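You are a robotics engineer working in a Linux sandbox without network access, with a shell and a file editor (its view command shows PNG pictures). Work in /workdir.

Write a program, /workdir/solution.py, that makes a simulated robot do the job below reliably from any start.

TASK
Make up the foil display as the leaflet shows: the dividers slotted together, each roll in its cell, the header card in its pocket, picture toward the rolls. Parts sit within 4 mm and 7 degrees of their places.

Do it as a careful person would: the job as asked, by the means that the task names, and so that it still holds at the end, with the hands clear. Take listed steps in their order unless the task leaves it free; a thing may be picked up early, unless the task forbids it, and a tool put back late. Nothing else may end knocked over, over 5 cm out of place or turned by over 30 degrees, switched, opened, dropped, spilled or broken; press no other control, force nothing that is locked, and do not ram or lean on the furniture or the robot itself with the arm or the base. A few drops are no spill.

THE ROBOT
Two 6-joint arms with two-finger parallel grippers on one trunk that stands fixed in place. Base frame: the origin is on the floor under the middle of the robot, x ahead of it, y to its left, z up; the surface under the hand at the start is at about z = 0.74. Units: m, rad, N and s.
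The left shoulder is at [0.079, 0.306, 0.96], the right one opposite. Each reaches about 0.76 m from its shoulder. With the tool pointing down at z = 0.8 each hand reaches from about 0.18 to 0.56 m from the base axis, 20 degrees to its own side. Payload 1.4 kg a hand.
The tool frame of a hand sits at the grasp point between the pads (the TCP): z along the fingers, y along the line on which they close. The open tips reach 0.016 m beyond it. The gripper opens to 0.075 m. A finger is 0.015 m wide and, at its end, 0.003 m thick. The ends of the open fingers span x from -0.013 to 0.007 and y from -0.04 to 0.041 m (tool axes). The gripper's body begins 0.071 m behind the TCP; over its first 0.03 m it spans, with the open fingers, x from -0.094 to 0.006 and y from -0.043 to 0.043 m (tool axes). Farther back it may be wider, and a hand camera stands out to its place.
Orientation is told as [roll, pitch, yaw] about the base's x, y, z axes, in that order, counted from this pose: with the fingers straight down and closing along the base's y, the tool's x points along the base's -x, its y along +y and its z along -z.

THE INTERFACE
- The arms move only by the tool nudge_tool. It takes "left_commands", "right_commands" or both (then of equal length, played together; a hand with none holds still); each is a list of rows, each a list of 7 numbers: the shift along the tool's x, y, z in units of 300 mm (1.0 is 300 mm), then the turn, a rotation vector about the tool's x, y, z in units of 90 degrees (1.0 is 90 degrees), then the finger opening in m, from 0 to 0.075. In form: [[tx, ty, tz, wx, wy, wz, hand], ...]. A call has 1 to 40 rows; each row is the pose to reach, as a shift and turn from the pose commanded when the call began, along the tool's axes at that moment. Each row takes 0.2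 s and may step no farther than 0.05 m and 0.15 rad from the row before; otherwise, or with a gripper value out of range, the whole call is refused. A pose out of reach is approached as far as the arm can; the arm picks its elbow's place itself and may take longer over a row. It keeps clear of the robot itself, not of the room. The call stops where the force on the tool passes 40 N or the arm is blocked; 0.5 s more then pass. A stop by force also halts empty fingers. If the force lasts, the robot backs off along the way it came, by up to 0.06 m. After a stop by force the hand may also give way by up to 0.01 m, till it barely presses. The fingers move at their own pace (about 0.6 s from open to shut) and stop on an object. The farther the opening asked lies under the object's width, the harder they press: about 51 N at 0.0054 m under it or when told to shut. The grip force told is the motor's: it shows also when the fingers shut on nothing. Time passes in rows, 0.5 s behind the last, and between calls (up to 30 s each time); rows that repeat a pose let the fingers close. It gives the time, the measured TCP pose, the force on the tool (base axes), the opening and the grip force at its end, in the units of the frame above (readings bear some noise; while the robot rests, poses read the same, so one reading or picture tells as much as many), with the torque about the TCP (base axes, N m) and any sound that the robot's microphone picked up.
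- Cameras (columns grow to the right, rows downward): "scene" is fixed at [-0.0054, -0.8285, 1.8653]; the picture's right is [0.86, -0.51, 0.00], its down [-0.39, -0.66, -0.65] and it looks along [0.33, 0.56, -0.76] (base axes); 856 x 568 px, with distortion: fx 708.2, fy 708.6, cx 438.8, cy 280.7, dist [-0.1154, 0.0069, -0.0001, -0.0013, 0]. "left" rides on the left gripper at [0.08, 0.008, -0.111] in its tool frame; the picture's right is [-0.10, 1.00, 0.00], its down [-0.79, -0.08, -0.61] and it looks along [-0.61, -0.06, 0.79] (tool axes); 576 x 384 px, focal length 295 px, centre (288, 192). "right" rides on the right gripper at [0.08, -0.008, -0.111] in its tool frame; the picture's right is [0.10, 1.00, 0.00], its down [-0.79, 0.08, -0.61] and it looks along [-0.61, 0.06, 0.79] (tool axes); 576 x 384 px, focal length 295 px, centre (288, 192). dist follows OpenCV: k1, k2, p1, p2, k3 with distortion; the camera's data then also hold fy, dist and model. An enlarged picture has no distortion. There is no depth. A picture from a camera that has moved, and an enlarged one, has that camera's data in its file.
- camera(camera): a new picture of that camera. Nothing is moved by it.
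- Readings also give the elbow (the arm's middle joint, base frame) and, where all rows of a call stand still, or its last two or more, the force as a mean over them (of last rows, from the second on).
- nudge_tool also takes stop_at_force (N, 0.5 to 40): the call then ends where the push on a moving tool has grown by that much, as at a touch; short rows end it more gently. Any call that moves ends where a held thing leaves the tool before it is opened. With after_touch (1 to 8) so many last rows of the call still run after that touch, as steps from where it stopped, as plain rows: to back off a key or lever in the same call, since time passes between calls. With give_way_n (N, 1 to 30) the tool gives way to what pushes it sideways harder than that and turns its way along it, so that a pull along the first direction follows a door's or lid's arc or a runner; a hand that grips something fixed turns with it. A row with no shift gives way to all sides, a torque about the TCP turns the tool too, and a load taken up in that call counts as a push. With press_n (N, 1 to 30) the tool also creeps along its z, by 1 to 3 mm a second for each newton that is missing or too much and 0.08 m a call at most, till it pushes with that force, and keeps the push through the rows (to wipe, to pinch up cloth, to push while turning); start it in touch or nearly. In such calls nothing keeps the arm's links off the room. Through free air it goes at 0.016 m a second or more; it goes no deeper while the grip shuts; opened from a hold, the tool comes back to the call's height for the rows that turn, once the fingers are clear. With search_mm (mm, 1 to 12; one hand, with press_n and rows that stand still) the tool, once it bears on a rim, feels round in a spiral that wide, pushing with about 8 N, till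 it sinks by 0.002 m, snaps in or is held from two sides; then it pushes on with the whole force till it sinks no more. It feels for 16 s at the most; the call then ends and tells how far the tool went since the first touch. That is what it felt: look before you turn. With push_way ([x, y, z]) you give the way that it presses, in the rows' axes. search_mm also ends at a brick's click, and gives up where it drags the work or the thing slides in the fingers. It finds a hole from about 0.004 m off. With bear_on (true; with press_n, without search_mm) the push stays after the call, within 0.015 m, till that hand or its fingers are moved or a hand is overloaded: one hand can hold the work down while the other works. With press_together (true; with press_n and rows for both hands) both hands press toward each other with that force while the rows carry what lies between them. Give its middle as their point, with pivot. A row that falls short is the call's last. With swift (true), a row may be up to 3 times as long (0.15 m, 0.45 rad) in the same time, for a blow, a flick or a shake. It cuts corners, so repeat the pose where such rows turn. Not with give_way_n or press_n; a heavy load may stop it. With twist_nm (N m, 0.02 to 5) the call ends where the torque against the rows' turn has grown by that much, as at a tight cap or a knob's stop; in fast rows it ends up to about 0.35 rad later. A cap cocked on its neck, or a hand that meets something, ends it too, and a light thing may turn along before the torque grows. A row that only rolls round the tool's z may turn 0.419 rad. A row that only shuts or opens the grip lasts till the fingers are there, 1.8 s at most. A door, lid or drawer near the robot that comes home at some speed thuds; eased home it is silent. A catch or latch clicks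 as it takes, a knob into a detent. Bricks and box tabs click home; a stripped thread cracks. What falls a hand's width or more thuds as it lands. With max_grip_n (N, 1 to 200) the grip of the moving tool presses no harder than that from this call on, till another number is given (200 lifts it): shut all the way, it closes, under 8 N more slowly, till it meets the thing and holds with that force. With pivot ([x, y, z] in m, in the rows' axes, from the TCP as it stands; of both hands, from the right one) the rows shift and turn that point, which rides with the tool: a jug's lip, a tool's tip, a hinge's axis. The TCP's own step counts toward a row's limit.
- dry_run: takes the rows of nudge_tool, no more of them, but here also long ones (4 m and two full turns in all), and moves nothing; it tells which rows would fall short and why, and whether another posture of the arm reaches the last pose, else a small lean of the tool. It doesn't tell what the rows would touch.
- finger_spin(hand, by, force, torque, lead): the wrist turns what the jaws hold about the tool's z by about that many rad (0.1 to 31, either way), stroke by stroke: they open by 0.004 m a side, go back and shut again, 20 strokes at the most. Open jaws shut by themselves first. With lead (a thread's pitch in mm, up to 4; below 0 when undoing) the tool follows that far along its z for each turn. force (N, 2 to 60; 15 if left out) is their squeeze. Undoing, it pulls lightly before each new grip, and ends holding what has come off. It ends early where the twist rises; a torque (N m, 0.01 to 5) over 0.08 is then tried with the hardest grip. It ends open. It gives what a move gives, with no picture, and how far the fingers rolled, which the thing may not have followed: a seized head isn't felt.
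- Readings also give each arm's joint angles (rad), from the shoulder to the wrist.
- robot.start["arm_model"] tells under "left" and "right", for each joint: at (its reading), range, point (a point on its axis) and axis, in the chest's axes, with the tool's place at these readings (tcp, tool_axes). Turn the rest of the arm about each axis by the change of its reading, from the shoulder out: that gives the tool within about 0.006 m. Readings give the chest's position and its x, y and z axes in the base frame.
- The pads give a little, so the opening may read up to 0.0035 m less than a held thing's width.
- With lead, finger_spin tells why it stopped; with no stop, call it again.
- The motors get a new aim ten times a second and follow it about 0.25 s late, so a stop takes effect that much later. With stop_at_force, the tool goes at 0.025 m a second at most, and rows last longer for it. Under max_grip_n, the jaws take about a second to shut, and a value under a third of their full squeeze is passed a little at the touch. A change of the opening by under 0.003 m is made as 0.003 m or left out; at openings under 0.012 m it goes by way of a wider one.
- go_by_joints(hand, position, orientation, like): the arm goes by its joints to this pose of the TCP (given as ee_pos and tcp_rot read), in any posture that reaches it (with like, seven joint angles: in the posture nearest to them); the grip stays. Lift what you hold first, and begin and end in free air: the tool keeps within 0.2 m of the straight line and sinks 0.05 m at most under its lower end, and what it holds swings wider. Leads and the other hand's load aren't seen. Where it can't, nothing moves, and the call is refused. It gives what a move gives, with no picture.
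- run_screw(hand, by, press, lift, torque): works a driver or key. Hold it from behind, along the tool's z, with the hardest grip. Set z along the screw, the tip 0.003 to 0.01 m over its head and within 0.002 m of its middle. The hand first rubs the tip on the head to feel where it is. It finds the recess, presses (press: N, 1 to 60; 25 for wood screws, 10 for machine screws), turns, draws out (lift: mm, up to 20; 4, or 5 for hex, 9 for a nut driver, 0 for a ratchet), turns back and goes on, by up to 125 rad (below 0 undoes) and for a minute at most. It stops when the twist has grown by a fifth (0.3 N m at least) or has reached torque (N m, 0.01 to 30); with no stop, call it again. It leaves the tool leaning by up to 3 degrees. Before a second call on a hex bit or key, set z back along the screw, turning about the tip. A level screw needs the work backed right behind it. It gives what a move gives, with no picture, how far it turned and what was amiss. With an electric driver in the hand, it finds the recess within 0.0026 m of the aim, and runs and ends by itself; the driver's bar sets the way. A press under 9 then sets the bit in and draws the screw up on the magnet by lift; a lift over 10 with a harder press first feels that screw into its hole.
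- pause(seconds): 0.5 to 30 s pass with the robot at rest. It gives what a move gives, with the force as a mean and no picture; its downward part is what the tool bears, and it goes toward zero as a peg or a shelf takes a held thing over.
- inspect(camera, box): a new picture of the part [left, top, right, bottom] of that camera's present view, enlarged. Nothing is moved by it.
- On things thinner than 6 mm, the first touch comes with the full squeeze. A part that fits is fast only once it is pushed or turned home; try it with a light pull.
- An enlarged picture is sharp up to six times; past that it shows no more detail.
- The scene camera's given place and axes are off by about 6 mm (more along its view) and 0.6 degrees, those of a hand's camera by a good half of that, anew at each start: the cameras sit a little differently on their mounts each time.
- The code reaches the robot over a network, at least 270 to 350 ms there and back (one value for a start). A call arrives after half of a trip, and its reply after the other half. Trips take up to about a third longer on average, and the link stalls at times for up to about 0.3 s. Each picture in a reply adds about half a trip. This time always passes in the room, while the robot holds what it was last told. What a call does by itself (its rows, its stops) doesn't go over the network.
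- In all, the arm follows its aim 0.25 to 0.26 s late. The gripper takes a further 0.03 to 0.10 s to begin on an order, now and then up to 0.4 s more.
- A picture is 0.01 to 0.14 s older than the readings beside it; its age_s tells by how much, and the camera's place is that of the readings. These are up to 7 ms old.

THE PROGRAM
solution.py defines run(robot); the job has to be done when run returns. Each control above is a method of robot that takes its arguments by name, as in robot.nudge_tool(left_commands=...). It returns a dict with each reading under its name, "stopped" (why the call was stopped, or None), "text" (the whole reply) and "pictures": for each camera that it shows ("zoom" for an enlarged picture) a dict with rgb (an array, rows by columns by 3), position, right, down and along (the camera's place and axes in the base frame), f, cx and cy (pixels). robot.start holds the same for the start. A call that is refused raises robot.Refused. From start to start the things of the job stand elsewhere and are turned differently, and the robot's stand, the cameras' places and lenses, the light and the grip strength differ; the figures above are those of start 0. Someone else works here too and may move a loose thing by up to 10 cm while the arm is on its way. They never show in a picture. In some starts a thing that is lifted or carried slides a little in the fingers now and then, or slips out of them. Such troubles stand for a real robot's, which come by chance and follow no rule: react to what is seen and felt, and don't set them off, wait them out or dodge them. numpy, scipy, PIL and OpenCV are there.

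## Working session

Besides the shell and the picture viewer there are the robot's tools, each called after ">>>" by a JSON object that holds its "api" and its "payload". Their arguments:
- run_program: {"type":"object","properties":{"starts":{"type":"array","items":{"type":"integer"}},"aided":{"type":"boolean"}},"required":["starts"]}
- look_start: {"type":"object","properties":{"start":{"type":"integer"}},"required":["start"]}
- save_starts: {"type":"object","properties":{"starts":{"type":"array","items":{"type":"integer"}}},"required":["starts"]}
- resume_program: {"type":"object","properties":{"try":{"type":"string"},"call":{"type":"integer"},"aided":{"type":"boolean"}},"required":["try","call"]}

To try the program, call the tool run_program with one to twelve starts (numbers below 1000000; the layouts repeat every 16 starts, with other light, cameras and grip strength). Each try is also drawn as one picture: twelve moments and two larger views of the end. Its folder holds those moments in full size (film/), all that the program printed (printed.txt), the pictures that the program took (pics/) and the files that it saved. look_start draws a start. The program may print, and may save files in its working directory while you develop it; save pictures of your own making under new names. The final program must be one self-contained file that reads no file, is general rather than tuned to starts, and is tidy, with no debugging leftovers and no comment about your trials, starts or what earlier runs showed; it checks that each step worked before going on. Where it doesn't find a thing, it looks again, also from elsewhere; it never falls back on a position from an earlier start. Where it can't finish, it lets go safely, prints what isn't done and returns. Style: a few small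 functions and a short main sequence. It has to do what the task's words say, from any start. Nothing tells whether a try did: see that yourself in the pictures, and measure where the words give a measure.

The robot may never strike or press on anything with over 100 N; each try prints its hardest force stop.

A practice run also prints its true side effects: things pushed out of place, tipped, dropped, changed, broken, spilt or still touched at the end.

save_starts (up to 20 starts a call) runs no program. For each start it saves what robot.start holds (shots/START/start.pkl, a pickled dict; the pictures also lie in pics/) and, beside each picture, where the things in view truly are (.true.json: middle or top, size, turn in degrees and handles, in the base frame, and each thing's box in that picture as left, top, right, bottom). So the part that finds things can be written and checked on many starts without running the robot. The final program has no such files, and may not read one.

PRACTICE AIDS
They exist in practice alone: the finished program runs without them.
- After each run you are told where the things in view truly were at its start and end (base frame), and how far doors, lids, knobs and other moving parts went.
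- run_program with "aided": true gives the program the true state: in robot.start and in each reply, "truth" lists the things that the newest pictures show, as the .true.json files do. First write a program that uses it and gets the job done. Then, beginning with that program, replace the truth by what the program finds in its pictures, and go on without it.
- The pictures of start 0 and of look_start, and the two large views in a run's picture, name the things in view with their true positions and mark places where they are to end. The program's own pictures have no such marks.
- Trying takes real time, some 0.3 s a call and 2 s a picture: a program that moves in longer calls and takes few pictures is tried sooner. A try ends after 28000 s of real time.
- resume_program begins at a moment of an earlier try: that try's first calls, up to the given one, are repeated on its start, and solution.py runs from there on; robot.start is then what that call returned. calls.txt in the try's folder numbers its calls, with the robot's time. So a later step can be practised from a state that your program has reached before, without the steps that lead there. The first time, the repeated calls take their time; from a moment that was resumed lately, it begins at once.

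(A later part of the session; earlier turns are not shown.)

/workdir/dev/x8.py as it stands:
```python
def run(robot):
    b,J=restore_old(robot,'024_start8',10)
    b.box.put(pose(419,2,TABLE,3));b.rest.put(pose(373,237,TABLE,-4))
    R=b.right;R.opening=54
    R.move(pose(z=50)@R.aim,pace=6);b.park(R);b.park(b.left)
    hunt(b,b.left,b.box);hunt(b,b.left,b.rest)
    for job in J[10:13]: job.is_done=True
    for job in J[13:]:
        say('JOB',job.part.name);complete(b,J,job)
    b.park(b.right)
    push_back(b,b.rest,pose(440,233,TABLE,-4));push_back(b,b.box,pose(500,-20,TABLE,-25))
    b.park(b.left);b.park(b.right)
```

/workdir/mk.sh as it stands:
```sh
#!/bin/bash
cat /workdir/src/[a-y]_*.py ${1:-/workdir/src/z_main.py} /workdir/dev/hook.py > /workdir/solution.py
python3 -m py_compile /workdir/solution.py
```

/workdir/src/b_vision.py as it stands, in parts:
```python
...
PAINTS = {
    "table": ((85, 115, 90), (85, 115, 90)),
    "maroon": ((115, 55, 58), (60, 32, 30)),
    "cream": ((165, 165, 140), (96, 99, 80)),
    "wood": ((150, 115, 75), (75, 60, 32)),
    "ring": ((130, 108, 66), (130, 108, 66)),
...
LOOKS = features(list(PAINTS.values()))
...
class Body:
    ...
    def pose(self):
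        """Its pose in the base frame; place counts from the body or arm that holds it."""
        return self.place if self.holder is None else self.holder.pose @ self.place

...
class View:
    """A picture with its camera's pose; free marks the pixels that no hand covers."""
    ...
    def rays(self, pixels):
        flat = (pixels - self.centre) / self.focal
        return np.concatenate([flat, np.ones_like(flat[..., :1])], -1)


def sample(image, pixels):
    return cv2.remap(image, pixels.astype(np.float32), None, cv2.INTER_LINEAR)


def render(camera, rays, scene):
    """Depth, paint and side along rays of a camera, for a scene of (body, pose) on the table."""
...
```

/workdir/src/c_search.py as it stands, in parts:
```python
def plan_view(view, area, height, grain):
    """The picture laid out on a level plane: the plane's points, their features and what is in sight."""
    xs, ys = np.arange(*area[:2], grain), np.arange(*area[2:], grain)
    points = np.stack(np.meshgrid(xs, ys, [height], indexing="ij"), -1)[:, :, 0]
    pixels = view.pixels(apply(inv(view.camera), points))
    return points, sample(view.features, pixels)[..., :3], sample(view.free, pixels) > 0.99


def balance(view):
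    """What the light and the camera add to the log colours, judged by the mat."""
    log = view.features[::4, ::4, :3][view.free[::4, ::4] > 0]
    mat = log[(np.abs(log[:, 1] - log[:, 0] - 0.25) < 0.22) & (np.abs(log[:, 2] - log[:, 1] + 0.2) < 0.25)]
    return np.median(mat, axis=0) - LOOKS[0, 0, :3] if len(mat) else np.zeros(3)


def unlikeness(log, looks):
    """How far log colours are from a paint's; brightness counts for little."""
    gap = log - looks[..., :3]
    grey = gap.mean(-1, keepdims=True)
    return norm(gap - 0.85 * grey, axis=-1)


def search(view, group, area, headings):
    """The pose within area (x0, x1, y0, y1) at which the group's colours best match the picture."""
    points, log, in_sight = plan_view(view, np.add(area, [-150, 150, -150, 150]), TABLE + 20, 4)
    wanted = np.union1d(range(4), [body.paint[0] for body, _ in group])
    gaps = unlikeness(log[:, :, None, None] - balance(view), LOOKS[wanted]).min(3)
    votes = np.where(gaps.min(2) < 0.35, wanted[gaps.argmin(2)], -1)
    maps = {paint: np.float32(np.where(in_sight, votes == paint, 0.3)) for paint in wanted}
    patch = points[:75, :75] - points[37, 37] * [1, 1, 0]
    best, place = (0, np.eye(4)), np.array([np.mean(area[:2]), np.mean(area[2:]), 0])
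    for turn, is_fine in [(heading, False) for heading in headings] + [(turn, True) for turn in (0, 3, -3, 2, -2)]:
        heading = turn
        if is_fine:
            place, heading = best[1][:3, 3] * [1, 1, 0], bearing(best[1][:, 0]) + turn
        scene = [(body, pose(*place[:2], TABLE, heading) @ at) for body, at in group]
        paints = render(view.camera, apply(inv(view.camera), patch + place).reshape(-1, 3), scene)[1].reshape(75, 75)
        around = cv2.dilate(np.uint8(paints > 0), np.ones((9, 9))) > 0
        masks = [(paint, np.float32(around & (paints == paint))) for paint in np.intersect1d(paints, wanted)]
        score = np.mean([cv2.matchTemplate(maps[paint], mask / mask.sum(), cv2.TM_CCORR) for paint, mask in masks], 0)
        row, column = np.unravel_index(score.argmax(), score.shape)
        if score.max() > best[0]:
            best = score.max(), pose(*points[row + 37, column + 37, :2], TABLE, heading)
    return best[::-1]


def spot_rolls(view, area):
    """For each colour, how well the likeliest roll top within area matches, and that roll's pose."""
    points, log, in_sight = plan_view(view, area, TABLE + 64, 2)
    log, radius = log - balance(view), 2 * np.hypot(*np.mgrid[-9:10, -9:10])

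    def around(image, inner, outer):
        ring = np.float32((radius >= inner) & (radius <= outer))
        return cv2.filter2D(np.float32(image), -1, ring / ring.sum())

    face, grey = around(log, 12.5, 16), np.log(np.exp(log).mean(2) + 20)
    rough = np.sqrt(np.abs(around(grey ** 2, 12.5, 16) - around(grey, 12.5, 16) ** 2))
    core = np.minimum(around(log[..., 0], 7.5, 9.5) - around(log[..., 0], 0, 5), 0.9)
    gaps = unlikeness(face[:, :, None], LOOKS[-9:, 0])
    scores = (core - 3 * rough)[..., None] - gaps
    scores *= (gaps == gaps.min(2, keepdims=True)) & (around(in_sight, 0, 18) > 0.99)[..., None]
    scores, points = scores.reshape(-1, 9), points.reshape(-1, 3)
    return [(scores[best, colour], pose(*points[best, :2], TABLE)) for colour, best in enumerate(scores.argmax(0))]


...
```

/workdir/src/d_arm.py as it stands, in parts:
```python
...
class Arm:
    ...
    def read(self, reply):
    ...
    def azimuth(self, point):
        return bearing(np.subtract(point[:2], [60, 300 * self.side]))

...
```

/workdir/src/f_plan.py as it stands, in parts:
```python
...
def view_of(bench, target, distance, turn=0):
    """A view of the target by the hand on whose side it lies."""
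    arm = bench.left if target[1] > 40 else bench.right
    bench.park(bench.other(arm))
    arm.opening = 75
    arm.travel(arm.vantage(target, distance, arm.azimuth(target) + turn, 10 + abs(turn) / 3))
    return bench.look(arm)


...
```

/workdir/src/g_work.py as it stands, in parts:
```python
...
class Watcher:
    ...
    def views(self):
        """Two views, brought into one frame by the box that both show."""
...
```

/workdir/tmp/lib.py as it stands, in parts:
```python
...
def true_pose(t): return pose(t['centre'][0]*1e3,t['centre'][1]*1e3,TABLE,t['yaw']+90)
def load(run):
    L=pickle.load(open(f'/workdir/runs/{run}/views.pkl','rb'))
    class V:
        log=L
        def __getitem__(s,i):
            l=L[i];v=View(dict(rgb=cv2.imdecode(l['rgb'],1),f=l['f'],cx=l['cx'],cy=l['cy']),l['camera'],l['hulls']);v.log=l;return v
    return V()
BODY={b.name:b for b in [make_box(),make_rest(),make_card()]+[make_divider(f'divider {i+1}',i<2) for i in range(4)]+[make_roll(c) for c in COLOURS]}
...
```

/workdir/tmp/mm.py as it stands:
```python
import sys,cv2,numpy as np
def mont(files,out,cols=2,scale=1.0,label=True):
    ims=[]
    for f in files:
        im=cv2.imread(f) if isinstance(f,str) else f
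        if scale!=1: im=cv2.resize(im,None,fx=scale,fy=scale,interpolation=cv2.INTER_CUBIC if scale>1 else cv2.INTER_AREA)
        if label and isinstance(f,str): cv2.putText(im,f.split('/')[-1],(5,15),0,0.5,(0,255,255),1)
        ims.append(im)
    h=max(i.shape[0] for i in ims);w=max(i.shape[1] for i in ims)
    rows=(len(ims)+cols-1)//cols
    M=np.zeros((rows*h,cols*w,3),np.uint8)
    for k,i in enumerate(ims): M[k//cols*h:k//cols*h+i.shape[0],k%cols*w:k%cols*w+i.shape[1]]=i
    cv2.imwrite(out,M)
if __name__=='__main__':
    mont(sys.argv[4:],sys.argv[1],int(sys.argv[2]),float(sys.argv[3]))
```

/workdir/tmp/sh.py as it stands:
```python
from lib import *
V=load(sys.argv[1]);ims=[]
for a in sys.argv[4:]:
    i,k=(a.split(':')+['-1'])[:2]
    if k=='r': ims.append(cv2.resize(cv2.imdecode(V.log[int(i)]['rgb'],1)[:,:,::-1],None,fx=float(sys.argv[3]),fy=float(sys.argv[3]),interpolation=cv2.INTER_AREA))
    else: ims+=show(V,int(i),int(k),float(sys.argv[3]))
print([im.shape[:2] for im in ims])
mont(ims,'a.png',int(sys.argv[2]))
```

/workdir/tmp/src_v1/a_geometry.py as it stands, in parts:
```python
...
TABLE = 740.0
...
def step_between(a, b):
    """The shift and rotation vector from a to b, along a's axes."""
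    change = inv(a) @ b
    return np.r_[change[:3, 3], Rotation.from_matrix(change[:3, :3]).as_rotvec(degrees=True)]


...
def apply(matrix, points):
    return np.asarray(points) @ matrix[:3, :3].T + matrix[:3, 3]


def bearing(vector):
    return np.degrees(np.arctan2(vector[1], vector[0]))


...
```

View /workdir/tmp/a.png

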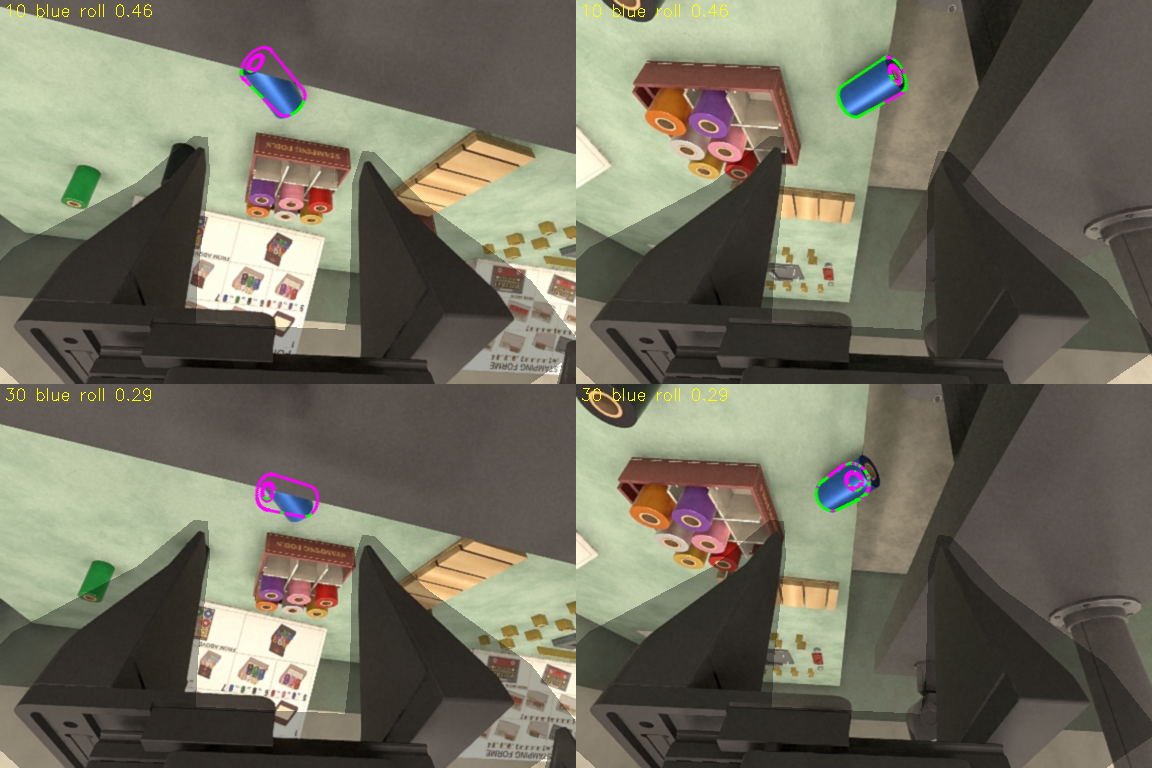

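>>> {"api": "resume_program", "payload": {"try": "024_start8", "call": 408, "aided": true}}

```text
start 8: the program ran to its end; ended at 876 s after 19 calls; force stops 0; side effects: none; picture: runs/032_start8/film.png
truly, at the start (base frame, m): display box middle [0.451, -0.009, 0.762], turned -104.0 degrees; slotted divider middle [0.281, 0.243, 0.766], turned -93.0 degrees; slotted divider middle [0.326, 0.24, 0.766], turned -93.0 degrees; slotted divider middle [0.371, 0.238, 0.766], turned -93.0 degrees; slotted divider middle [0.416, 0.235, 0.766], turned -93.0 degrees; header card middle [0.458, 0.232, 0.821], turned -93.0 degrees; gold foil roll middle [0.461, -0.341, 0.772], turned -80.0 degrees; silver foil roll middle [0.371, -0.135, 0.772], turned -93.0 degrees; orange foil roll middle [0.541, -0.222, 0.772], turned -111.0 degrees; red foil roll middle [0.34, -0.306, 0.772], turned -107.0 degrees; pink foil roll middle [0.548, -0.145, 0.772], turned -95.0 degrees; purple foil roll middle [0.473, -0.278, 0.772], turned -90.0 degrees; blue foil roll middle [0.296, -0.196, 0.772], turned -102.0 degrees; green foil roll middle [0.539, -0.323, 0.772], turned -118.0 degrees; black foil roll middle [0.426, -0.164, 0.772], turned -85.0 degrees; slotted rest middle [0.371, 0.238, 0.749], turned -93.0 degrees
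truly, at the end (base frame, m): display box middle [0.419, 0.002, 0.762], turned -87.0 degrees; slotted divider middle [0.436, 0.003, 0.764], turned -87.0 degrees; slotted divider middle [0.393, 0.001, 0.764], turned -87.0 degrees; slotted divider middle [0.416, -0.02, 0.764], turned 3.0 degrees; slotted divider middle [0.414, 0.023, 0.764], turned 3.0 degrees; header card middle [0.463, 0.232, 0.821], turned -94.0 degrees; gold foil roll middle [0.455, 0.046, 0.776], turned -68.0 degrees; silver foil roll middle [0.457, 0.003, 0.776], turned -65.0 degrees; orange foil roll middle [0.459, -0.041, 0.776], turned -73.0 degrees; red foil roll middle [0.41, 0.044, 0.776], turned -57.0 degrees; pink foil roll middle [0.414, 0.0, 0.776], turned -65.0 degrees; purple foil roll middle [0.415, -0.043, 0.776], turned -43.0 degrees; blue foil roll middle [0.296, -0.196, 0.772], turned -102.0 degrees; green foil roll middle [0.539, -0.323, 0.772], turned -118.0 degrees; black foil roll middle [0.426, -0.164, 0.772], turned -85.0 degrees; slotted rest middle [0.373, 0.237, 0.749], turned -94.0 degrees
Traceback (most recent call last):
  File "solution.py", line 1372, in run
    try: _run(_Robot(robot))
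         ~~~~^^^^^^^^^^^^^^^
  File "solution.py", line 1318, in run
    hunt(b,b.left,b.box);hunt(b,b.left,b.rest)
                         ~~~~^^^^^^^^^^^^^^^^^
  File "solution.py", line 729, in hunt
    raise Trouble(f"the {base.name} is not to be seen")
<run_path>.Trouble: the rest is not to be seen
```

```bash
cd /workdir && cat runs/032_start8/log.txt | cut -c1-150; cd tmp; python3 sh.py 032_start8 2 1.0 1:0 2:0 3:0 4:0
```

```text
[0] calib miss 3.3 n 14 0.3s box [446.7   0.4] -12.4
[0]     right [-0.1  0.   0.1  0.7 -2.2 -0.4] mount [-6.4  1.9  6.7] [0.5 0.  0.1]
[0]     left [-1.9  0.2  0.5  3.5  1.3  2.9] mount [-6.7 -1.7  3.9] [0.1 0.3 0.1]
[5] search box 0 0.71 [416.  10.] 3
[5] fit box [0] q 0.86 moved [ 0.7  0.5 -1.6 -0.7 -0.3  1.4] 0.2s
[5] fit box [0] q 0.50 moved [ 4.2 -3.6 -2.2  0.1 -0.7  1.5] 1.4s
[7] search rest 1 0.67 [472. 244.] -21
[7] fit rest [1] q 0.23 moved [ -8.4 -17.  -11.8  -0.4  -1.   10.7] 1.2s
[7] fit rest [1] q 0.07 moved [ 6.4  3.4 -2.9  0.1  0.6  4.5] 1.0s
[9] search rest 2 0.63 [420. 236.] 11
[9] fit rest [2] q 0.34 moved [-12.2  16.1   0.4   0.6  -4.1 -10. ] 0.9s
[9] fit rest [2] q 0.10 moved [-6.7  2.8 10.1  3.5 -0.2  1.9] 1.1s
[11] search rest 3 0.67 [440. 256.] -22
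[11] fit rest [3] q 0.45 moved [  0.7  -3.5 -45.8   3.5 -11.   20.4] 1.2s
[11] fit rest [3] q 0.05 moved [-4.4 -4.9 -1.4  0.3 -2.4 -1.8] 1.2s
[13] search rest 4 0.52 [484. 224.] -35
[13] fit rest [4] q 0.24 moved [ 3.6 -1.5 -5.3 -1.1  0.6  1.9] 0.9s
[13] fit rest [4] q 0.21 moved [ -8.6 -13.1  -8.9  -0.8   0.4   2. ] 1.1s
[15] search rest 5 0.64 [468. 252.] -35
[15] fit rest [5] q 0.24 moved [-9.  -2.9 -7.   0.1  0.7  1.8] 1.2s
[15] fit rest [5] q 0.04 moved [ 9.5 -3.3  2.  -0.1  0.9 -1.4] 1.3s
[17] search rest 6 0.59 [436. 260.] -19
[17] fit rest [6] q 0.32 moved [-15.5 -15.6  -7.   -0.1  -0.1   9. ] 0.9s
[17] fit rest [6] q 0.10 moved [ 1.  -1.2  1.4  0.1  0.9  0.3] 1.0s
[17] Traceback (most recent call last):
  File "solution.py", line 1372, in run
    try: _run(_Robot(robot))
         ~~~~^^^^^^^^^^^^^^^
  File "solution.py", line 1318, in run
    hunt(b,b.left,b.box);hunt(b,b.left,b.rest)
                         ~~~~^^^^^^^^^^^^^^^^^
  File "solution.py", line 729, in hunt
    raise Trouble(f"the {base.name} is not to be seen")
<run_path>.Trouble: the rest is not to be seen

[(384, 576), (384, 576), (384, 576), (384, 576)]
```

View /workdir/tmp/a.png

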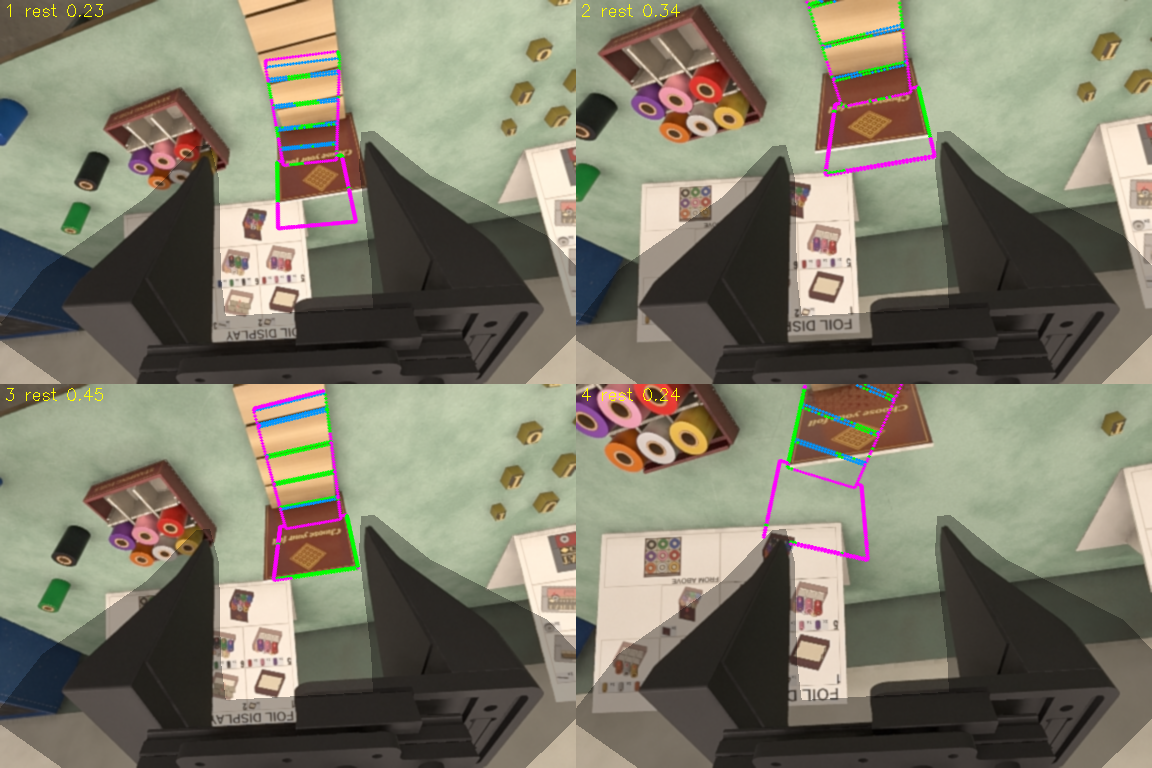

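```bash
cd /workdir && ls runs; cat > tmp/s2.py <<'EOF'
from lib import *
import os
cases=[]
for run in sorted(os.listdir('/workdir/runs')):
    if not os.path.exists(f'/workdir/runs/{run}/views.pkl') or run<'015': continue
    V=load(run)
    for i,l in enumerate(V.log):
        fs=[f for f in l['fits'] if tuple(f['doubt'])==(12,12,15,4,4,5)]
        if not fs: continue
        f=max(fs,key=lambda f:f['q']);name=f['group'][0][0]
        t=[t for t in l['truth'] if ('display box' if name=='box' else 'slotted rest') in t['name']]
        if not t: continue
        cases.append((run,i,{k:l[k] for k in('rgb','f','cx','cy','camera','hulls')},f['group'],true_pose(t[0]),f['q']))
pickle.dump(cases,open('hunt.pkl','wb'));print(len(cases),[(c[0][:3],c[3][0][0][0],len(c[3])) for c in cases])
EOF
cd tmp && python3 s2.py
```

```text
002_start1
003_start13
004_start6
005_start6
006_start22
006_start7
006_start8
007_start0
007_start14
007_start2
007_start3
007_start5
007_start9
008_start2
009_start22
009_start8
010_start22
011_start22
012_start14
013_start14
013_start3
013_start8
014_start3
015_start3
016_start3
016_start8
017_start3
018_start8
019_start8
020_start8
021_start8
022_start8
023_start8
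024_start8
025_start8
026_start8
027_start8
028_start8
029_start8
030_start8
031_start8
032_start8
54 [('015', 'b', 1), ('015', 'b', 1), ('015', 'r', 6), ('016', 'b', 1), ('016', 'b', 1), ('016', 'r', 6), ('016', 'b', 1), ('016', 'b', 1), ('016', 'r', 6), ('016', 'r', 6), ('018', 'b', 1), ('018', 'b', 1), ('018', 'r', 6), ('018', 'r', 6), ('024', 'b', 1), ('024', 'b', 1), ('024', 'r', 6), ('024', 'r', 6), ('024', 'b', 2), ('024', 'r', 5), ('024', 'r', 5), ('024', 'b', 3), ('024', 'r', 4), ('024', 'b', 4), ('024', 'r', 3), ('024', 'b', 11), ('024', 'b', 11), ('024', 'b', 11), ('024', 'b', 11), ('024', 'b', 11), ('030', 'b', 11), ('030', 'b', 13), ('030', 'b', 14), ('030', 'b', 14), ('030', 'b', 14), ('030', 'b', 14), ('030', 'b', 14), ('030', 'b', 14), ('030', 'b', 14), ('031', 'b', 5), ('031', 'b', 5), ('031', 'b', 5), ('031', 'b', 5), ('031', 'b', 5), ('031', 'b', 5), ('031', 'b', 5), ('031', 'b', 5), ('032', 'b', 5), ('032', 'r', 2), ('032', 'r', 2), ('032', 'r', 2), ('032', 'r', 2), ('032', 'r', 2), ('032', 'r', 2)]
```

```bash
cd /workdir && cat > tmp/s3.py <<'EOF'
from lib import *
cases=pickle.load(open('hunt.pkl','rb'))
def search2(view, group, area, headings,pw,fine):
    points, log, in_sight = plan_view(view, np.add(area, [-150, 150, -150, 150]), TABLE + 20, 4)
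    wanted = np.union1d(range(4), [body.paint[0] for body, _ in group])
    gaps = unlikeness(log[:, :, None, None] - balance(view), LOOKS[wanted]).min(3)
    votes = np.where(gaps.min(2) < 0.35, wanted[gaps.argmin(2)], -1)
    maps = {paint: np.float32(np.where(in_sight, votes == paint, 0.3)) for paint in wanted}
    patch = points[:75, :75] - points[37, 37] * [1, 1, 0]
    def one(place,heading):
        scene = [(body, pose(*place[:2], TABLE, heading) @ at) for body, at in group]
        paints = render(view.camera, apply(inv(view.camera), patch + [*place[:2],0]).reshape(-1, 3), scene)[1].reshape(75, 75)
        around = cv2.dilate(np.uint8(paints > 0), np.ones((9, 9))) > 0
        masks = [(paint, np.float32(around & (paints == paint))) for paint in np.intersect1d(paints, wanted)]
        score = np.average([cv2.matchTemplate(maps[paint], mask / mask.sum(), cv2.TM_CCORR) for paint, mask in masks], 0,[m.sum()**pw for _,m in masks])
        row, column = np.unravel_index(score.argmax(), score.shape)
        return score.max(), pose(*points[row + 37, column + 37, :2], TABLE, heading)
    best=max((one([np.mean(area[:2]), np.mean(area[2:])],h) for h in headings),key=lambda r:r[0])
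    for turns in fine:
        b=best[1];best=max((one(b[:2,3],bearing(b[:,0])+t) for t in turns),key=lambda r:r[0])
    return best[::-1]
for run,i,l,g,t,q in cases:
    v=View(dict(rgb=cv2.imdecode(l['rgb'],1),f=l['f'],cx=l['cx'],cy=l['cy']),l['camera'],l['hulls'])
    G=[(BODY[n],p) for n,p in g];ac=0 if g[0][0]=='box' else 250;area=(270,700,ac-200,ac+200);out=[]
    for f in (lambda:search(v,G,area,range(-64,65,8)),lambda:search2(v,G,area,range(-64,65,8),.5,[(0,8,-8),(0,3,-3)]),lambda:search2(v,G,area,range(-64,65,8),1,[(0,8,-8),(0,3,-3)])):
        w,s=f();e=step_between(t,w);out.append('%.2f %4.0f %4.0f'%(s,norm(e[:2]),e[5]))
    print(run[:3],i,g[0][0],len(g),'q%.2f'%q,' | '.join(out))
EOF
cd tmp && python3 s3.py
```

```text
015 0 box 1 q0.82 0.89    1   -1 | 0.89    1    0 | 0.90    1    0
015 8 box 1 q0.83 0.84   33    2 | 0.84   33    2 | 0.84   33    2
015 16 rest 6 q0.85 0.83   22    1 | 0.84   22    1 | 0.85   22    1
016 0 box 1 q0.88 0.89    1   -1 | 0.89    1    0 | 0.90    1    0
016 8 box 1 q0.94 0.84   33    2 | 0.84   33    2 | 0.85   33    2
016 16 rest 6 q0.83 0.84   22    1 | 0.84   22    1 | 0.85   22    1
016 0 box 1 q0.96 0.81   18    3 | 0.81   18    3 | 0.82   18    3
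016 8 box 1 q0.92 0.68   39   -5 | 0.68   38   -5 | 0.68   38   -5
016 16 rest 6 q0.30 0.52   34   -0 | 0.53   34   -0 | 0.53   34   -0
016 17 rest 6 q0.87 0.62   21   -0 | 0.63   21   -0 | 0.63   21   -0
018 0 box 1 q0.96 0.81   18    3 | 0.81   18    3 | 0.82   18    3
018 8 box 1 q0.92 0.68   39   -5 | 0.68   39   -5 | 0.68   39   -5
018 16 rest 6 q0.27 0.53   34   -0 | 0.53   34   -0 | 0.53   34   -0
018 17 rest 6 q0.88 0.62   21   -0 | 0.62   21   -0 | 0.63   21   -0
024 0 box 1 q0.96 0.81   18    3 | 0.81   18    1 | 0.81   18    1
024 8 box 1 q0.92 0.68   38   -5 | 0.68   38   -5 | 0.68   38   -5
024 16 rest 6 q0.34 0.53   34   -0 | 0.53   34   -0 | 0.53   36   -0
024 17 rest 6 q0.88 0.62   21   -0 | 0.63   21   -0 | 0.64   21   -0
024 35 box 2 q0.94 0.78   10    0 | 0.79   10    0 | 0.79   10    2
024 36 rest 5 q0.37 0.51   36   -0 | 0.51   36   -2 | 0.51   36   -0
024 37 rest 5 q0.86 0.63   18   -0 | 0.63   18   -0 | 0.63   18   -0
024 51 box 3 q0.90 0.79    9    2 | 0.79    9    2 | 0.80    9    2
024 52 rest 4 q0.94 0.52   18   -0 | 0.49   35   -0 | 0.46  167   16
024 64 box 4 q0.92 0.78    9    2 | 0.79    9    2 | 0.80    9    2
024 65 rest 3 q0.96 0.59   18   -0 | 0.53   18   -0 | 0.49  167   16
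024 164 box 11 q0.72 0.67    9    2 | 0.66    9    2 | 0.65    9    2
024 172 box 11 q0.70 0.68    9    2 | 0.66    9    2 | 0.65    9    2
024 180 box 11 q0.71 0.66    9    2 | 0.65    9    2 | 0.64    9    2
024 188 box 11 q0.71 0.66    9    2 | 0.65    9    2 | 0.64    9    2
024 196 box 11 q0.70 0.64    9    2 | 0.64    9    2 | 0.64    9    2
030 0 box 11 q0.69 0.65    9    0 | 0.65    9    2 | 0.67    9    2
030 54 box 13 q0.73 0.60    9    2 | 0.61    9    2 | 0.62    9    0
030 73 box 14 q0.69 0.61    9    2 | 0.62    9    2 | 0.65    9    2
030 77 box 14 q0.62 0.59    9    2 | 0.60    9    2 | 0.64    9    2
030 79 box 14 q0.62 0.57    9    2 | 0.58    9    0 | 0.63    9    0
030 81 box 14 q0.62 0.59    9    2 | 0.59    9    0 | 0.64    9    2
030 83 box 14 q0.62 0.59    9    2 | 0.60    9    0 | 0.64    9    2
030 85 box 14 q0.62 0.59    9    2 | 0.60    9    2 | 0.64    9    2
030 87 box 14 q0.66 0.59    9    2 | 0.60    9    0 | 0.64    9    0
031 0 box 5 q0.84 0.55    9    2 | 0.56    9    2 | 0.57    9    2
031 20 box 5 q0.85 0.56    9    2 | 0.56    9    2 | 0.57    9    2
031 40 box 5 q0.88 0.56    9    2 | 0.56    9    2 | 0.57    9    2
031 60 box 5 q0.87 0.56    9    0 | 0.57    9    2 | 0.57    9    2
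031 80 box 5 q0.87 0.56    9    2 | 0.57    9    2 | 0.57    9    2
031 100 box 5 q0.86 0.57    9    2 | 0.58    9    2 | 0.58    9    2
031 120 box 5 q0.84 0.56    9    2 | 0.57    9    2 | 0.58    9    2
031 140 box 5 q0.86 0.56    9    2 | 0.57    9    2 | 0.58    9    2
032 0 box 5 q0.86 0.56    9    2 | 0.57    9    2 | 0.57    9    2
032 1 rest 2 q0.23 0.67   99  -17 | 0.68   14    1 | 0.71   14    1
032 2 rest 2 q0.34 0.63   47   15 | 0.56   55   -9 | 0.58   59   -9
032 3 rest 2 q0.45 0.67   70  -18 | 0.65   67   -4 | 0.68   68    4
032 4 rest 2 q0.24 0.52  112  -31 | 0.44  348   25 | 0.48  136   79
032 5 rest 2 q0.24 0.64   96  -31 | 0.60   55  -12 | 0.62   55  -12
032 6 rest 2 q0.32 0.59   67  -15 | 0.54   72   23 | 0.57  115   -9
```

```bash
cd /workdir && cat > tmp/s4.py <<'EOF'
from lib import *
cases=pickle.load(open('hunt.pkl','rb'));ims=[]
for run,i,l,g,t,q in cases:
    if (run[:3],i) not in(('024',16),('024',52),('032',2),('032',3),('032',6),('015',16)): continue
    v=View(dict(rgb=cv2.imdecode(l['rgb'],1),f=l['f'],cx=l['cx'],cy=l['cy']),l['camera'],l['hulls'])
    points, log, in_sight = plan_view(v, (120,850,-100,600), TABLE + 20, 4)
    gaps = unlikeness(log[:, :, None, None] - balance(v), LOOKS[:4]).min(3)
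    votes = np.where(gaps.min(2) < 0.35, gaps.argmin(2), 4);votes[~in_sight]=5
    col=np.uint8([[0,160,0],[0,0,200],[255,255,255],[0,200,255],[0,0,0],[90,90,90]])[votes]
    raw=np.uint8(np.clip(np.exp(log)-8,0,255))[:,:,::-1]
    im=cv2.resize(np.hstack([raw,col]),None,fx=1.2,fy=1.2);ims.append(im);print(run,i,balance(v))
mont(ims,'a.png',3)
EOF
cd tmp && python3 s4.py
```

```text
015_start3 16 [0.33 0.28 0.34]
024_start8 16 [0.57 0.37 0.4 ]
024_start8 52 [0.51 0.31 0.34]
032_start8 2 [0.54 0.34 0.37]
032_start8 3 [0.54 0.34 0.37]
032_start8 6 [0.58 0.38 0.41]
```

View /workdir/tmp/a.png

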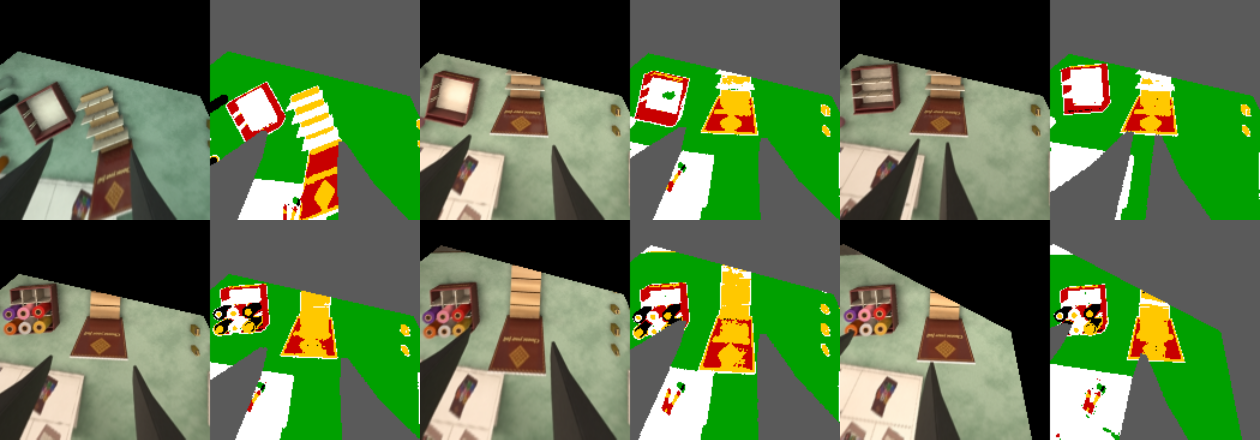

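```bash
cd /workdir && cat > tmp/s5.py <<'EOF'
from lib import *
import os
for run in sorted(os.listdir('/workdir/runs')):
    if not os.path.exists(f'/workdir/runs/{run}/views.pkl') or run<'011' or run[:3] in('017','018','019','020','021','022','023','025','026','027','028','029','031'): continue
    try: V=load(run)
    except Exception as e: continue
    n=0
    for i,l in enumerate(V.log):
        fs=[f for f in l['fits'] if f['group'][0][0] in('rest','box') and f['q']>.8 and l['f']<300]
        if not fs: continue
        f=fs[0];v=V[i];name=f['group'][0][0]
        if name=='box' and n: continue
        n+=1
        px=np.stack(np.meshgrid(np.arange(1.5,576,3),np.arange(1.5,384,3)),-1)
        d,p,s=render(v.camera,v.rays(px).reshape(-1,3),[(BODY[n_],f['where']@q) for n_,q in f['group']])
        p=p.reshape(px.shape[:2]);s=s.reshape(p.shape);F=sample(v.features,px)[...,:3]-balance(v);fr=sample(v.free,px)>.99;o=[]
        for k in(1,2,3):
            for side in(0,1):
                m=cv2.erode(np.uint8((p==k)&(s==side)&fr),np.ones((2,2)))>0
                if m.sum()>12: c=np.median(F[m],0);o.append('%s%d %3d %3d %3d'%(list(PAINTS)[k][:2],side,*(np.exp(c)-8)))
        print(run,i,name,' | '.join(o))
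        if n>3: break
EOF
cd tmp && python3 s5.py
```

```text
012_start14 8 box ma1  51  32  26 | cr0 152 161 134
013_start14 0 box ma1  51  33  26 | cr0 154 162 135
013_start14 32 rest ma1  47  29  20 | cr1  73  73  53 | wo0 106  97  63 | wo1  52  51  30
013_start3 0 box ma1  61  37  27 | cr0 147 155 129
013_start8 0 box ma1  52  41  32 | cr0 134 152 125
013_start8 33 rest ma1  54  31  21 | cr1  83  86  63 | wo0 109 105  68
014_start3 0 box ma1  61  37  27 | cr0 145 153 128
015_start3 0 box ma1  61  38  28 | cr0 145 154 128
015_start3 16 rest ma1  66  37  28 | cr1 104 110  85 | wo0 101  93  58 | wo1  93  86  51
016_start3 0 box ma1  61  38  28 | cr0 144 153 127
016_start3 16 rest ma1  66  37  28 | cr1 104 110  86 | wo0 101  93  59
016_start8 0 box ma1  52  41  32 | cr0 140 153 126
016_start8 17 rest ma1  55  32  22 | cr1  81  84  62 | wo0 109 105  69
024_start8 0 box ma1  52  40  31 | cr0 140 152 125
024_start8 17 rest ma1  55  32  22 | cr1  82  84  62 | wo0 110 105  69
024_start8 24 rest ma1  46  32  23 | cr0 132 147 120 | cr1  82  83  60 | wo0 100  96  64 | wo1  37  36  18
024_start8 37 rest ma1  54  30  21 | cr1  86  89  65 | wo0 114 109  73
032_start8 0 box ma1  52  43  31 | cr0  80  77  63 | cr1  68  62  47
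```

```bash
cd /workdir && sed -i 's/"maroon": ((115, 55, 58), (60, 32, 30))/"maroon": ((115, 55, 58), (57, 33, 25))/; s/"wood": ((150, 115, 75), (75, 60, 32))/"wood": ((135, 124, 79), (66, 60, 33))/' src/b_vision.py && cd tmp && python3 s3.py | awk '{k=$1 $3 $4; if(c[k]++<3 || $3=="rest") print}' && python3 s4.py >/dev/null
```

```text
015 0 box 1 q0.82 0.91    1   -1 | 0.90    1    0 | 0.91    1    0
015 8 box 1 q0.83 0.84   33    2 | 0.84   33    2 | 0.84   33    2
015 16 rest 6 q0.85 0.88   22    1 | 0.88   22    1 | 0.89   22    1
016 0 box 1 q0.88 0.90    1   -1 | 0.90    1    0 | 0.91    1    0
016 8 box 1 q0.94 0.84   33    2 | 0.84   33    2 | 0.84   33    2
016 16 rest 6 q0.83 0.88   22    1 | 0.89   22    1 | 0.89   22    1
016 0 box 1 q0.96 0.80   18    3 | 0.80   18    3 | 0.81   18    3
016 16 rest 6 q0.30 0.63   18   -0 | 0.63   18   -0 | 0.62   18   -0
016 17 rest 6 q0.87 0.79   18   -0 | 0.79   18   -0 | 0.79   18   -0
018 0 box 1 q0.96 0.80   18    3 | 0.80   18    3 | 0.81   18    3
018 8 box 1 q0.92 0.68   38   -5 | 0.68   38   -5 | 0.68   38   -5
018 16 rest 6 q0.27 0.63   15    2 | 0.63   18   -0 | 0.62   18   -0
018 17 rest 6 q0.88 0.80   18   -0 | 0.80   18   -0 | 0.79   18   -0
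024 0 box 1 q0.96 0.80   18    3 | 0.80   18    1 | 0.81   18    1
024 8 box 1 q0.92 0.68   38   -5 | 0.68   38   -5 | 0.68   38   -5
024 16 rest 6 q0.34 0.63   18   -0 | 0.63   18   -0 | 0.62   18   -0
024 17 rest 6 q0.88 0.80   18   -0 | 0.80   18   -0 | 0.80   18   -0
024 35 box 2 q0.94 0.77   10    0 | 0.78   10    0 | 0.78   10    2
024 36 rest 5 q0.37 0.65   18   -0 | 0.64   18   -0 | 0.63   18   -0
024 37 rest 5 q0.86 0.81   18   -0 | 0.81   18   -0 | 0.80   18   -0
024 51 box 3 q0.90 0.77    9    2 | 0.78    9    2 | 0.79    9    2
024 52 rest 4 q0.94 0.69   18   -0 | 0.66   18   -0 | 0.64   18   -0
024 64 box 4 q0.92 0.77    9    2 | 0.78    9    2 | 0.79    9    2
024 65 rest 3 q0.96 0.73   16    2 | 0.68   18   -0 | 0.64   18   -0
024 164 box 11 q0.72 0.67    9    2 | 0.66    9    2 | 0.65    9    2
024 172 box 11 q0.70 0.69    9    2 | 0.67    9    2 | 0.66    9    2
024 180 box 11 q0.71 0.67    9    2 | 0.66    9    2 | 0.65    9    2
030 0 box 11 q0.69 0.66    9    0 | 0.66    9    2 | 0.67    9    2
030 54 box 13 q0.73 0.61    9    2 | 0.62    9    2 | 0.63    9    2
030 73 box 14 q0.69 0.63    9    2 | 0.64    9    2 | 0.67    9    2
030 77 box 14 q0.62 0.61    9    2 | 0.62    9    2 | 0.66    9    2
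030 79 box 14 q0.62 0.58    9    2 | 0.60    9    0 | 0.64    9    2
031 0 box 5 q0.84 0.56    9    2 | 0.56    9    2 | 0.57    9    2
031 20 box 5 q0.85 0.57    9    2 | 0.57    9    2 | 0.58    9    2
031 40 box 5 q0.88 0.56    9    2 | 0.57    9    2 | 0.58    9    2
032 0 box 5 q0.86 0.56    9    2 | 0.57    9    2 | 0.58    9    2
032 1 rest 2 q0.23 0.85   14    1 | 0.86   14    1 | 0.86   17    1
032 2 rest 2 q0.34 0.69   17   22 | 0.65   14    4 | 0.64   14    4
032 3 rest 2 q0.45 0.83   17    2 | 0.83   17    4 | 0.83   17    4
032 4 rest 2 q0.24 0.50   59  -28 | 0.44  348   25 | 0.42  344   33
032 5 rest 2 q0.24 0.76   15    6 | 0.69   20    1 | 0.68   20    1
032 6 rest 2 q0.32 0.68   39  -17 | 0.63    9    4 | 0.62   11    4
```

View /workdir/tmp/a.png

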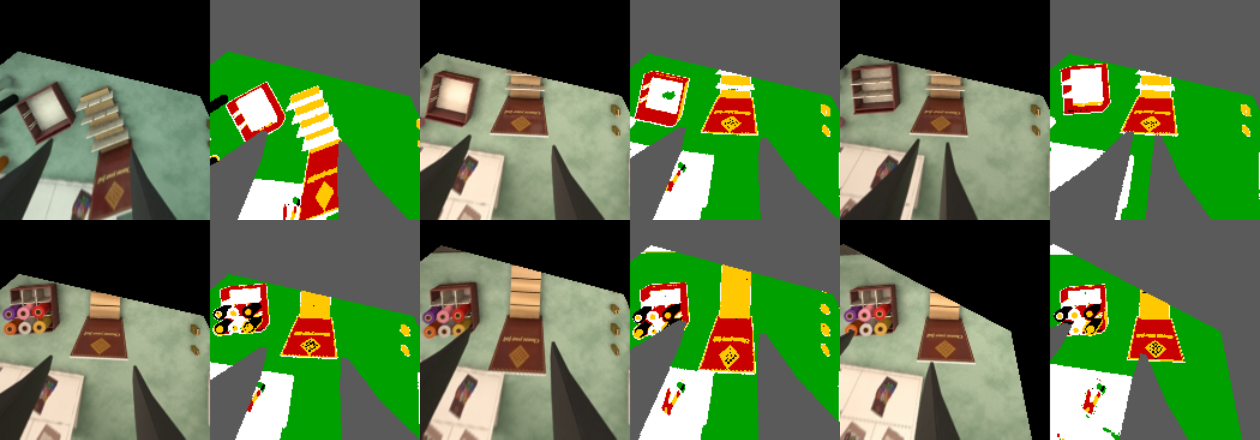

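```bash
cd /workdir && python3 - <<'EOF'
import re
s=open('src/c_search.py').read()
a=s.index("    best, place = (0, np.eye(4))");b=s.index("def spot_rolls")
s=s[:a]+'''
    def best_at(heading, x, y):
        scene = [(body, pose(x, y, TABLE, heading) @ at) for body, at in group]
        rays = apply(inv(view.camera), patch + [x, y, 0]).reshape(-1, 3)
        paints = render(view.camera, rays, scene)[1].reshape(75, 75)
        around = cv2.dilate(np.uint8(paints > 0), np.ones((9, 9))) > 0
        masks = {paint: np.float32(around & (paints == paint)) for paint in np.intersect1d(paints[around], wanted)}
        scores = [cv2.matchTemplate(maps[paint], mask / mask.sum(), cv2.TM_CCORR) for paint, mask in masks.items()]
        score = np.average(scores, 0, [np.sqrt(mask.sum()) for mask in masks.values()])
        row, column = np.unravel_index(score.argmax(), score.shape)
        return score.max(), heading, *points[row + 37, column + 37, :2]

    score, heading, x, y = max(best_at(heading, np.mean(area[:2]), np.mean(area[2:])) for heading in headings)
    for step in (8, 3):
        score, heading, x, y = max(best_at(heading + turn, x, y) for turn in (-step, 0, step))
    return pose(x, y, TABLE, heading), score


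'''+s[b:]
open('src/c_search.py','w').write(s)
EOF
cd tmp && python3 s3.py | tail -8; cat > t.py <<'EOF'
from lib import *
V=load('031_start8');P=[]
for i,pts in((10,[(0,0),(575,152)]),(30,[(0,36),(575,178)])):
    v=V[i];r=v.rays(np.array(pts,float))@v.camera[:3,:3].T;n=np.cross(*r);n/=norm(n);print(v.camera[:3,3],n,n@v.camera[:3,3]);P.append((n,n@v.camera[:3,3]))
print(np.linalg.solve([P[0][0],P[1][0],[0,1,0]],[P[0][1],P[1][1],-60]))
EOF
python3 t.py
```

```text
031 140 box 5 q0.86 0.58    9    2 | 0.58    9    2 | 0.58    9    2
032 0 box 5 q0.86 0.57    9    2 | 0.57    9    2 | 0.58    9    2
032 1 rest 2 q0.23 0.86   14    1 | 0.86   14    1 | 0.86   17    1
032 2 rest 2 q0.34 0.65   14    4 | 0.65   14    4 | 0.64   14    4
032 3 rest 2 q0.45 0.83   17    4 | 0.83   17    4 | 0.83   17    4
032 4 rest 2 q0.24 0.44  348   25 | 0.44  348   25 | 0.42  344   33
032 5 rest 2 q0.24 0.69   20    1 | 0.69   20    1 | 0.68   20    1
032 6 rest 2 q0.32 0.63    9    4 | 0.63    9    4 | 0.62   11    4
[  42.3   -93.29 1005.63] [0.79 0.01 0.62] 654.1416465432977
[  20.77 -117.97 1008.17] [0.74 0.01 0.68] 697.0454413614626
[156.98 -60.   859.38]
```

View /workdir/start0/pics/000_scene.png

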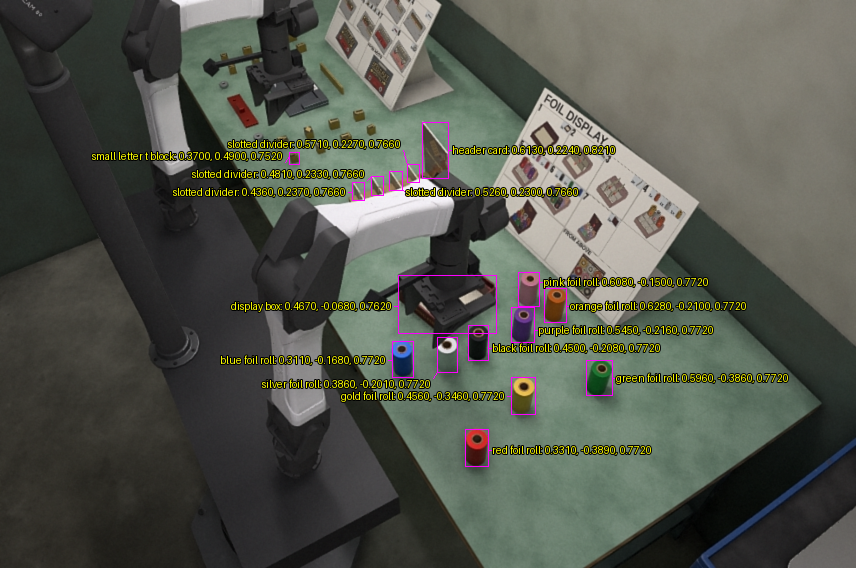

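```bash
cd /workdir && python3 - <<'EOF'
s=open('src/f_plan.py').read()
s=s.replace('''    """A view of the target by the hand on whose side it lies."""
''','''    """A view of the target by the hand on whose side it lies, steep where the robot's stand would hide it."""
''').replace('''arm.azimuth(target) + turn, 10 + abs(turn) / 3))''','''arm.azimuth(target) + turn, min(10 + abs(turn) / 3, target[0] / 4 - 70)))''')
open('src/f_plan.py','w').write(s)
EOF
./mk.sh dev/x8.py
```

```text
(no output)
```

>>> {"api": "resume_program", "payload": {"try": "024_start8", "call": 408, "aided": true}}

```text
start 8: the program ran to its end; ended at 1114 s after 115 calls; force stops 0; side effects: none; picture: runs/033_start8/film.png
truly, at the start (base frame, m): display box middle [0.451, -0.009, 0.762], turned -104.0 degrees; slotted divider middle [0.281, 0.243, 0.766], turned -93.0 degrees; slotted divider middle [0.326, 0.24, 0.766], turned -93.0 degrees; slotted divider middle [0.371, 0.238, 0.766], turned -93.0 degrees; slotted divider middle [0.416, 0.235, 0.766], turned -93.0 degrees; header card middle [0.458, 0.232, 0.821], turned -93.0 degrees; gold foil roll middle [0.461, -0.341, 0.772], turned -80.0 degrees; silver foil roll middle [0.371, -0.135, 0.772], turned -93.0 degrees; orange foil roll middle [0.541, -0.222, 0.772], turned -111.0 degrees; red foil roll middle [0.34, -0.306, 0.772], turned -107.0 degrees; pink foil roll middle [0.548, -0.145, 0.772], turned -95.0 degrees; purple foil roll middle [0.473, -0.278, 0.772], turned -90.0 degrees; blue foil roll middle [0.296, -0.196, 0.772], turned -102.0 degrees; green foil roll middle [0.539, -0.323, 0.772], turned -118.0 degrees; black foil roll middle [0.426, -0.164, 0.772], turned -85.0 degrees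; slotted rest middle [0.371, 0.238, 0.749], turned -93.0 degrees
truly, at the end (base frame, m): display box middle [0.42, 0.001, 0.762], turned -87.0 degrees; slotted divider middle [0.437, 0.001, 0.764], turned -87.0 degrees; slotted divider middle [0.394, 0.0, 0.764], turned -86.0 degrees; slotted divider middle [0.417, -0.021, 0.764], turned 0.0 degrees; slotted divider middle [0.414, 0.021, 0.764], turned 2.0 degrees; header card middle [0.482, 0.003, 0.819], turned -87.0 degrees; gold foil roll middle [0.455, 0.045, 0.776], turned -69.0 degrees; silver foil roll middle [0.457, 0.001, 0.776], turned -66.0 degrees; orange foil roll middle [0.459, -0.042, 0.776], turned -74.0 degrees; red foil roll middle [0.411, 0.043, 0.776], turned -58.0 degrees; pink foil roll middle [0.414, 0.0, 0.776], turned -66.0 degrees; purple foil roll middle [0.416, -0.044, 0.776], turned -43.0 degrees; blue foil roll middle [0.296, -0.196, 0.772], turned -102.0 degrees; green foil roll middle [0.539, -0.323, 0.772], turned -118.0 degrees; black foil roll middle [0.426, -0.164, 0.772], turned -85.0 degrees; slotted rest middle [0.373, 0.237, 0.749], turned -94.0 degrees
Traceback (most recent call last):
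  File "solution.py", line 1374, in run
    try: _run(_Robot(robot))
         ~~~~^^^^^^^^^^^^^^^
  File "solution.py", line 1325, in run
    push_back(b,b.rest,pose(440,233,TABLE,-4));push_back(b,b.box,pose(500,-20,TABLE,-25))
    ~~~~~~~~~^^^^^^^^^^^^^^^^^^^^^^^^^^^^^^^^^
  File "solution.py", line 1094, in push_back
    arm.travel(pose(z=60) @ start)
    ~~~~~~~~~~^^^^^^^^^^^^^^^^^^^^
  File "solution.py", line 619, in travel
    self.go(*stops, goal)
    ~~~~~~~^^^^^^^^^^^^^^
  File "solution.py", line 611, in go
    raise Trouble(f"the {self.name} hand is held up")
<run_path>.Trouble: the left hand is held up
```

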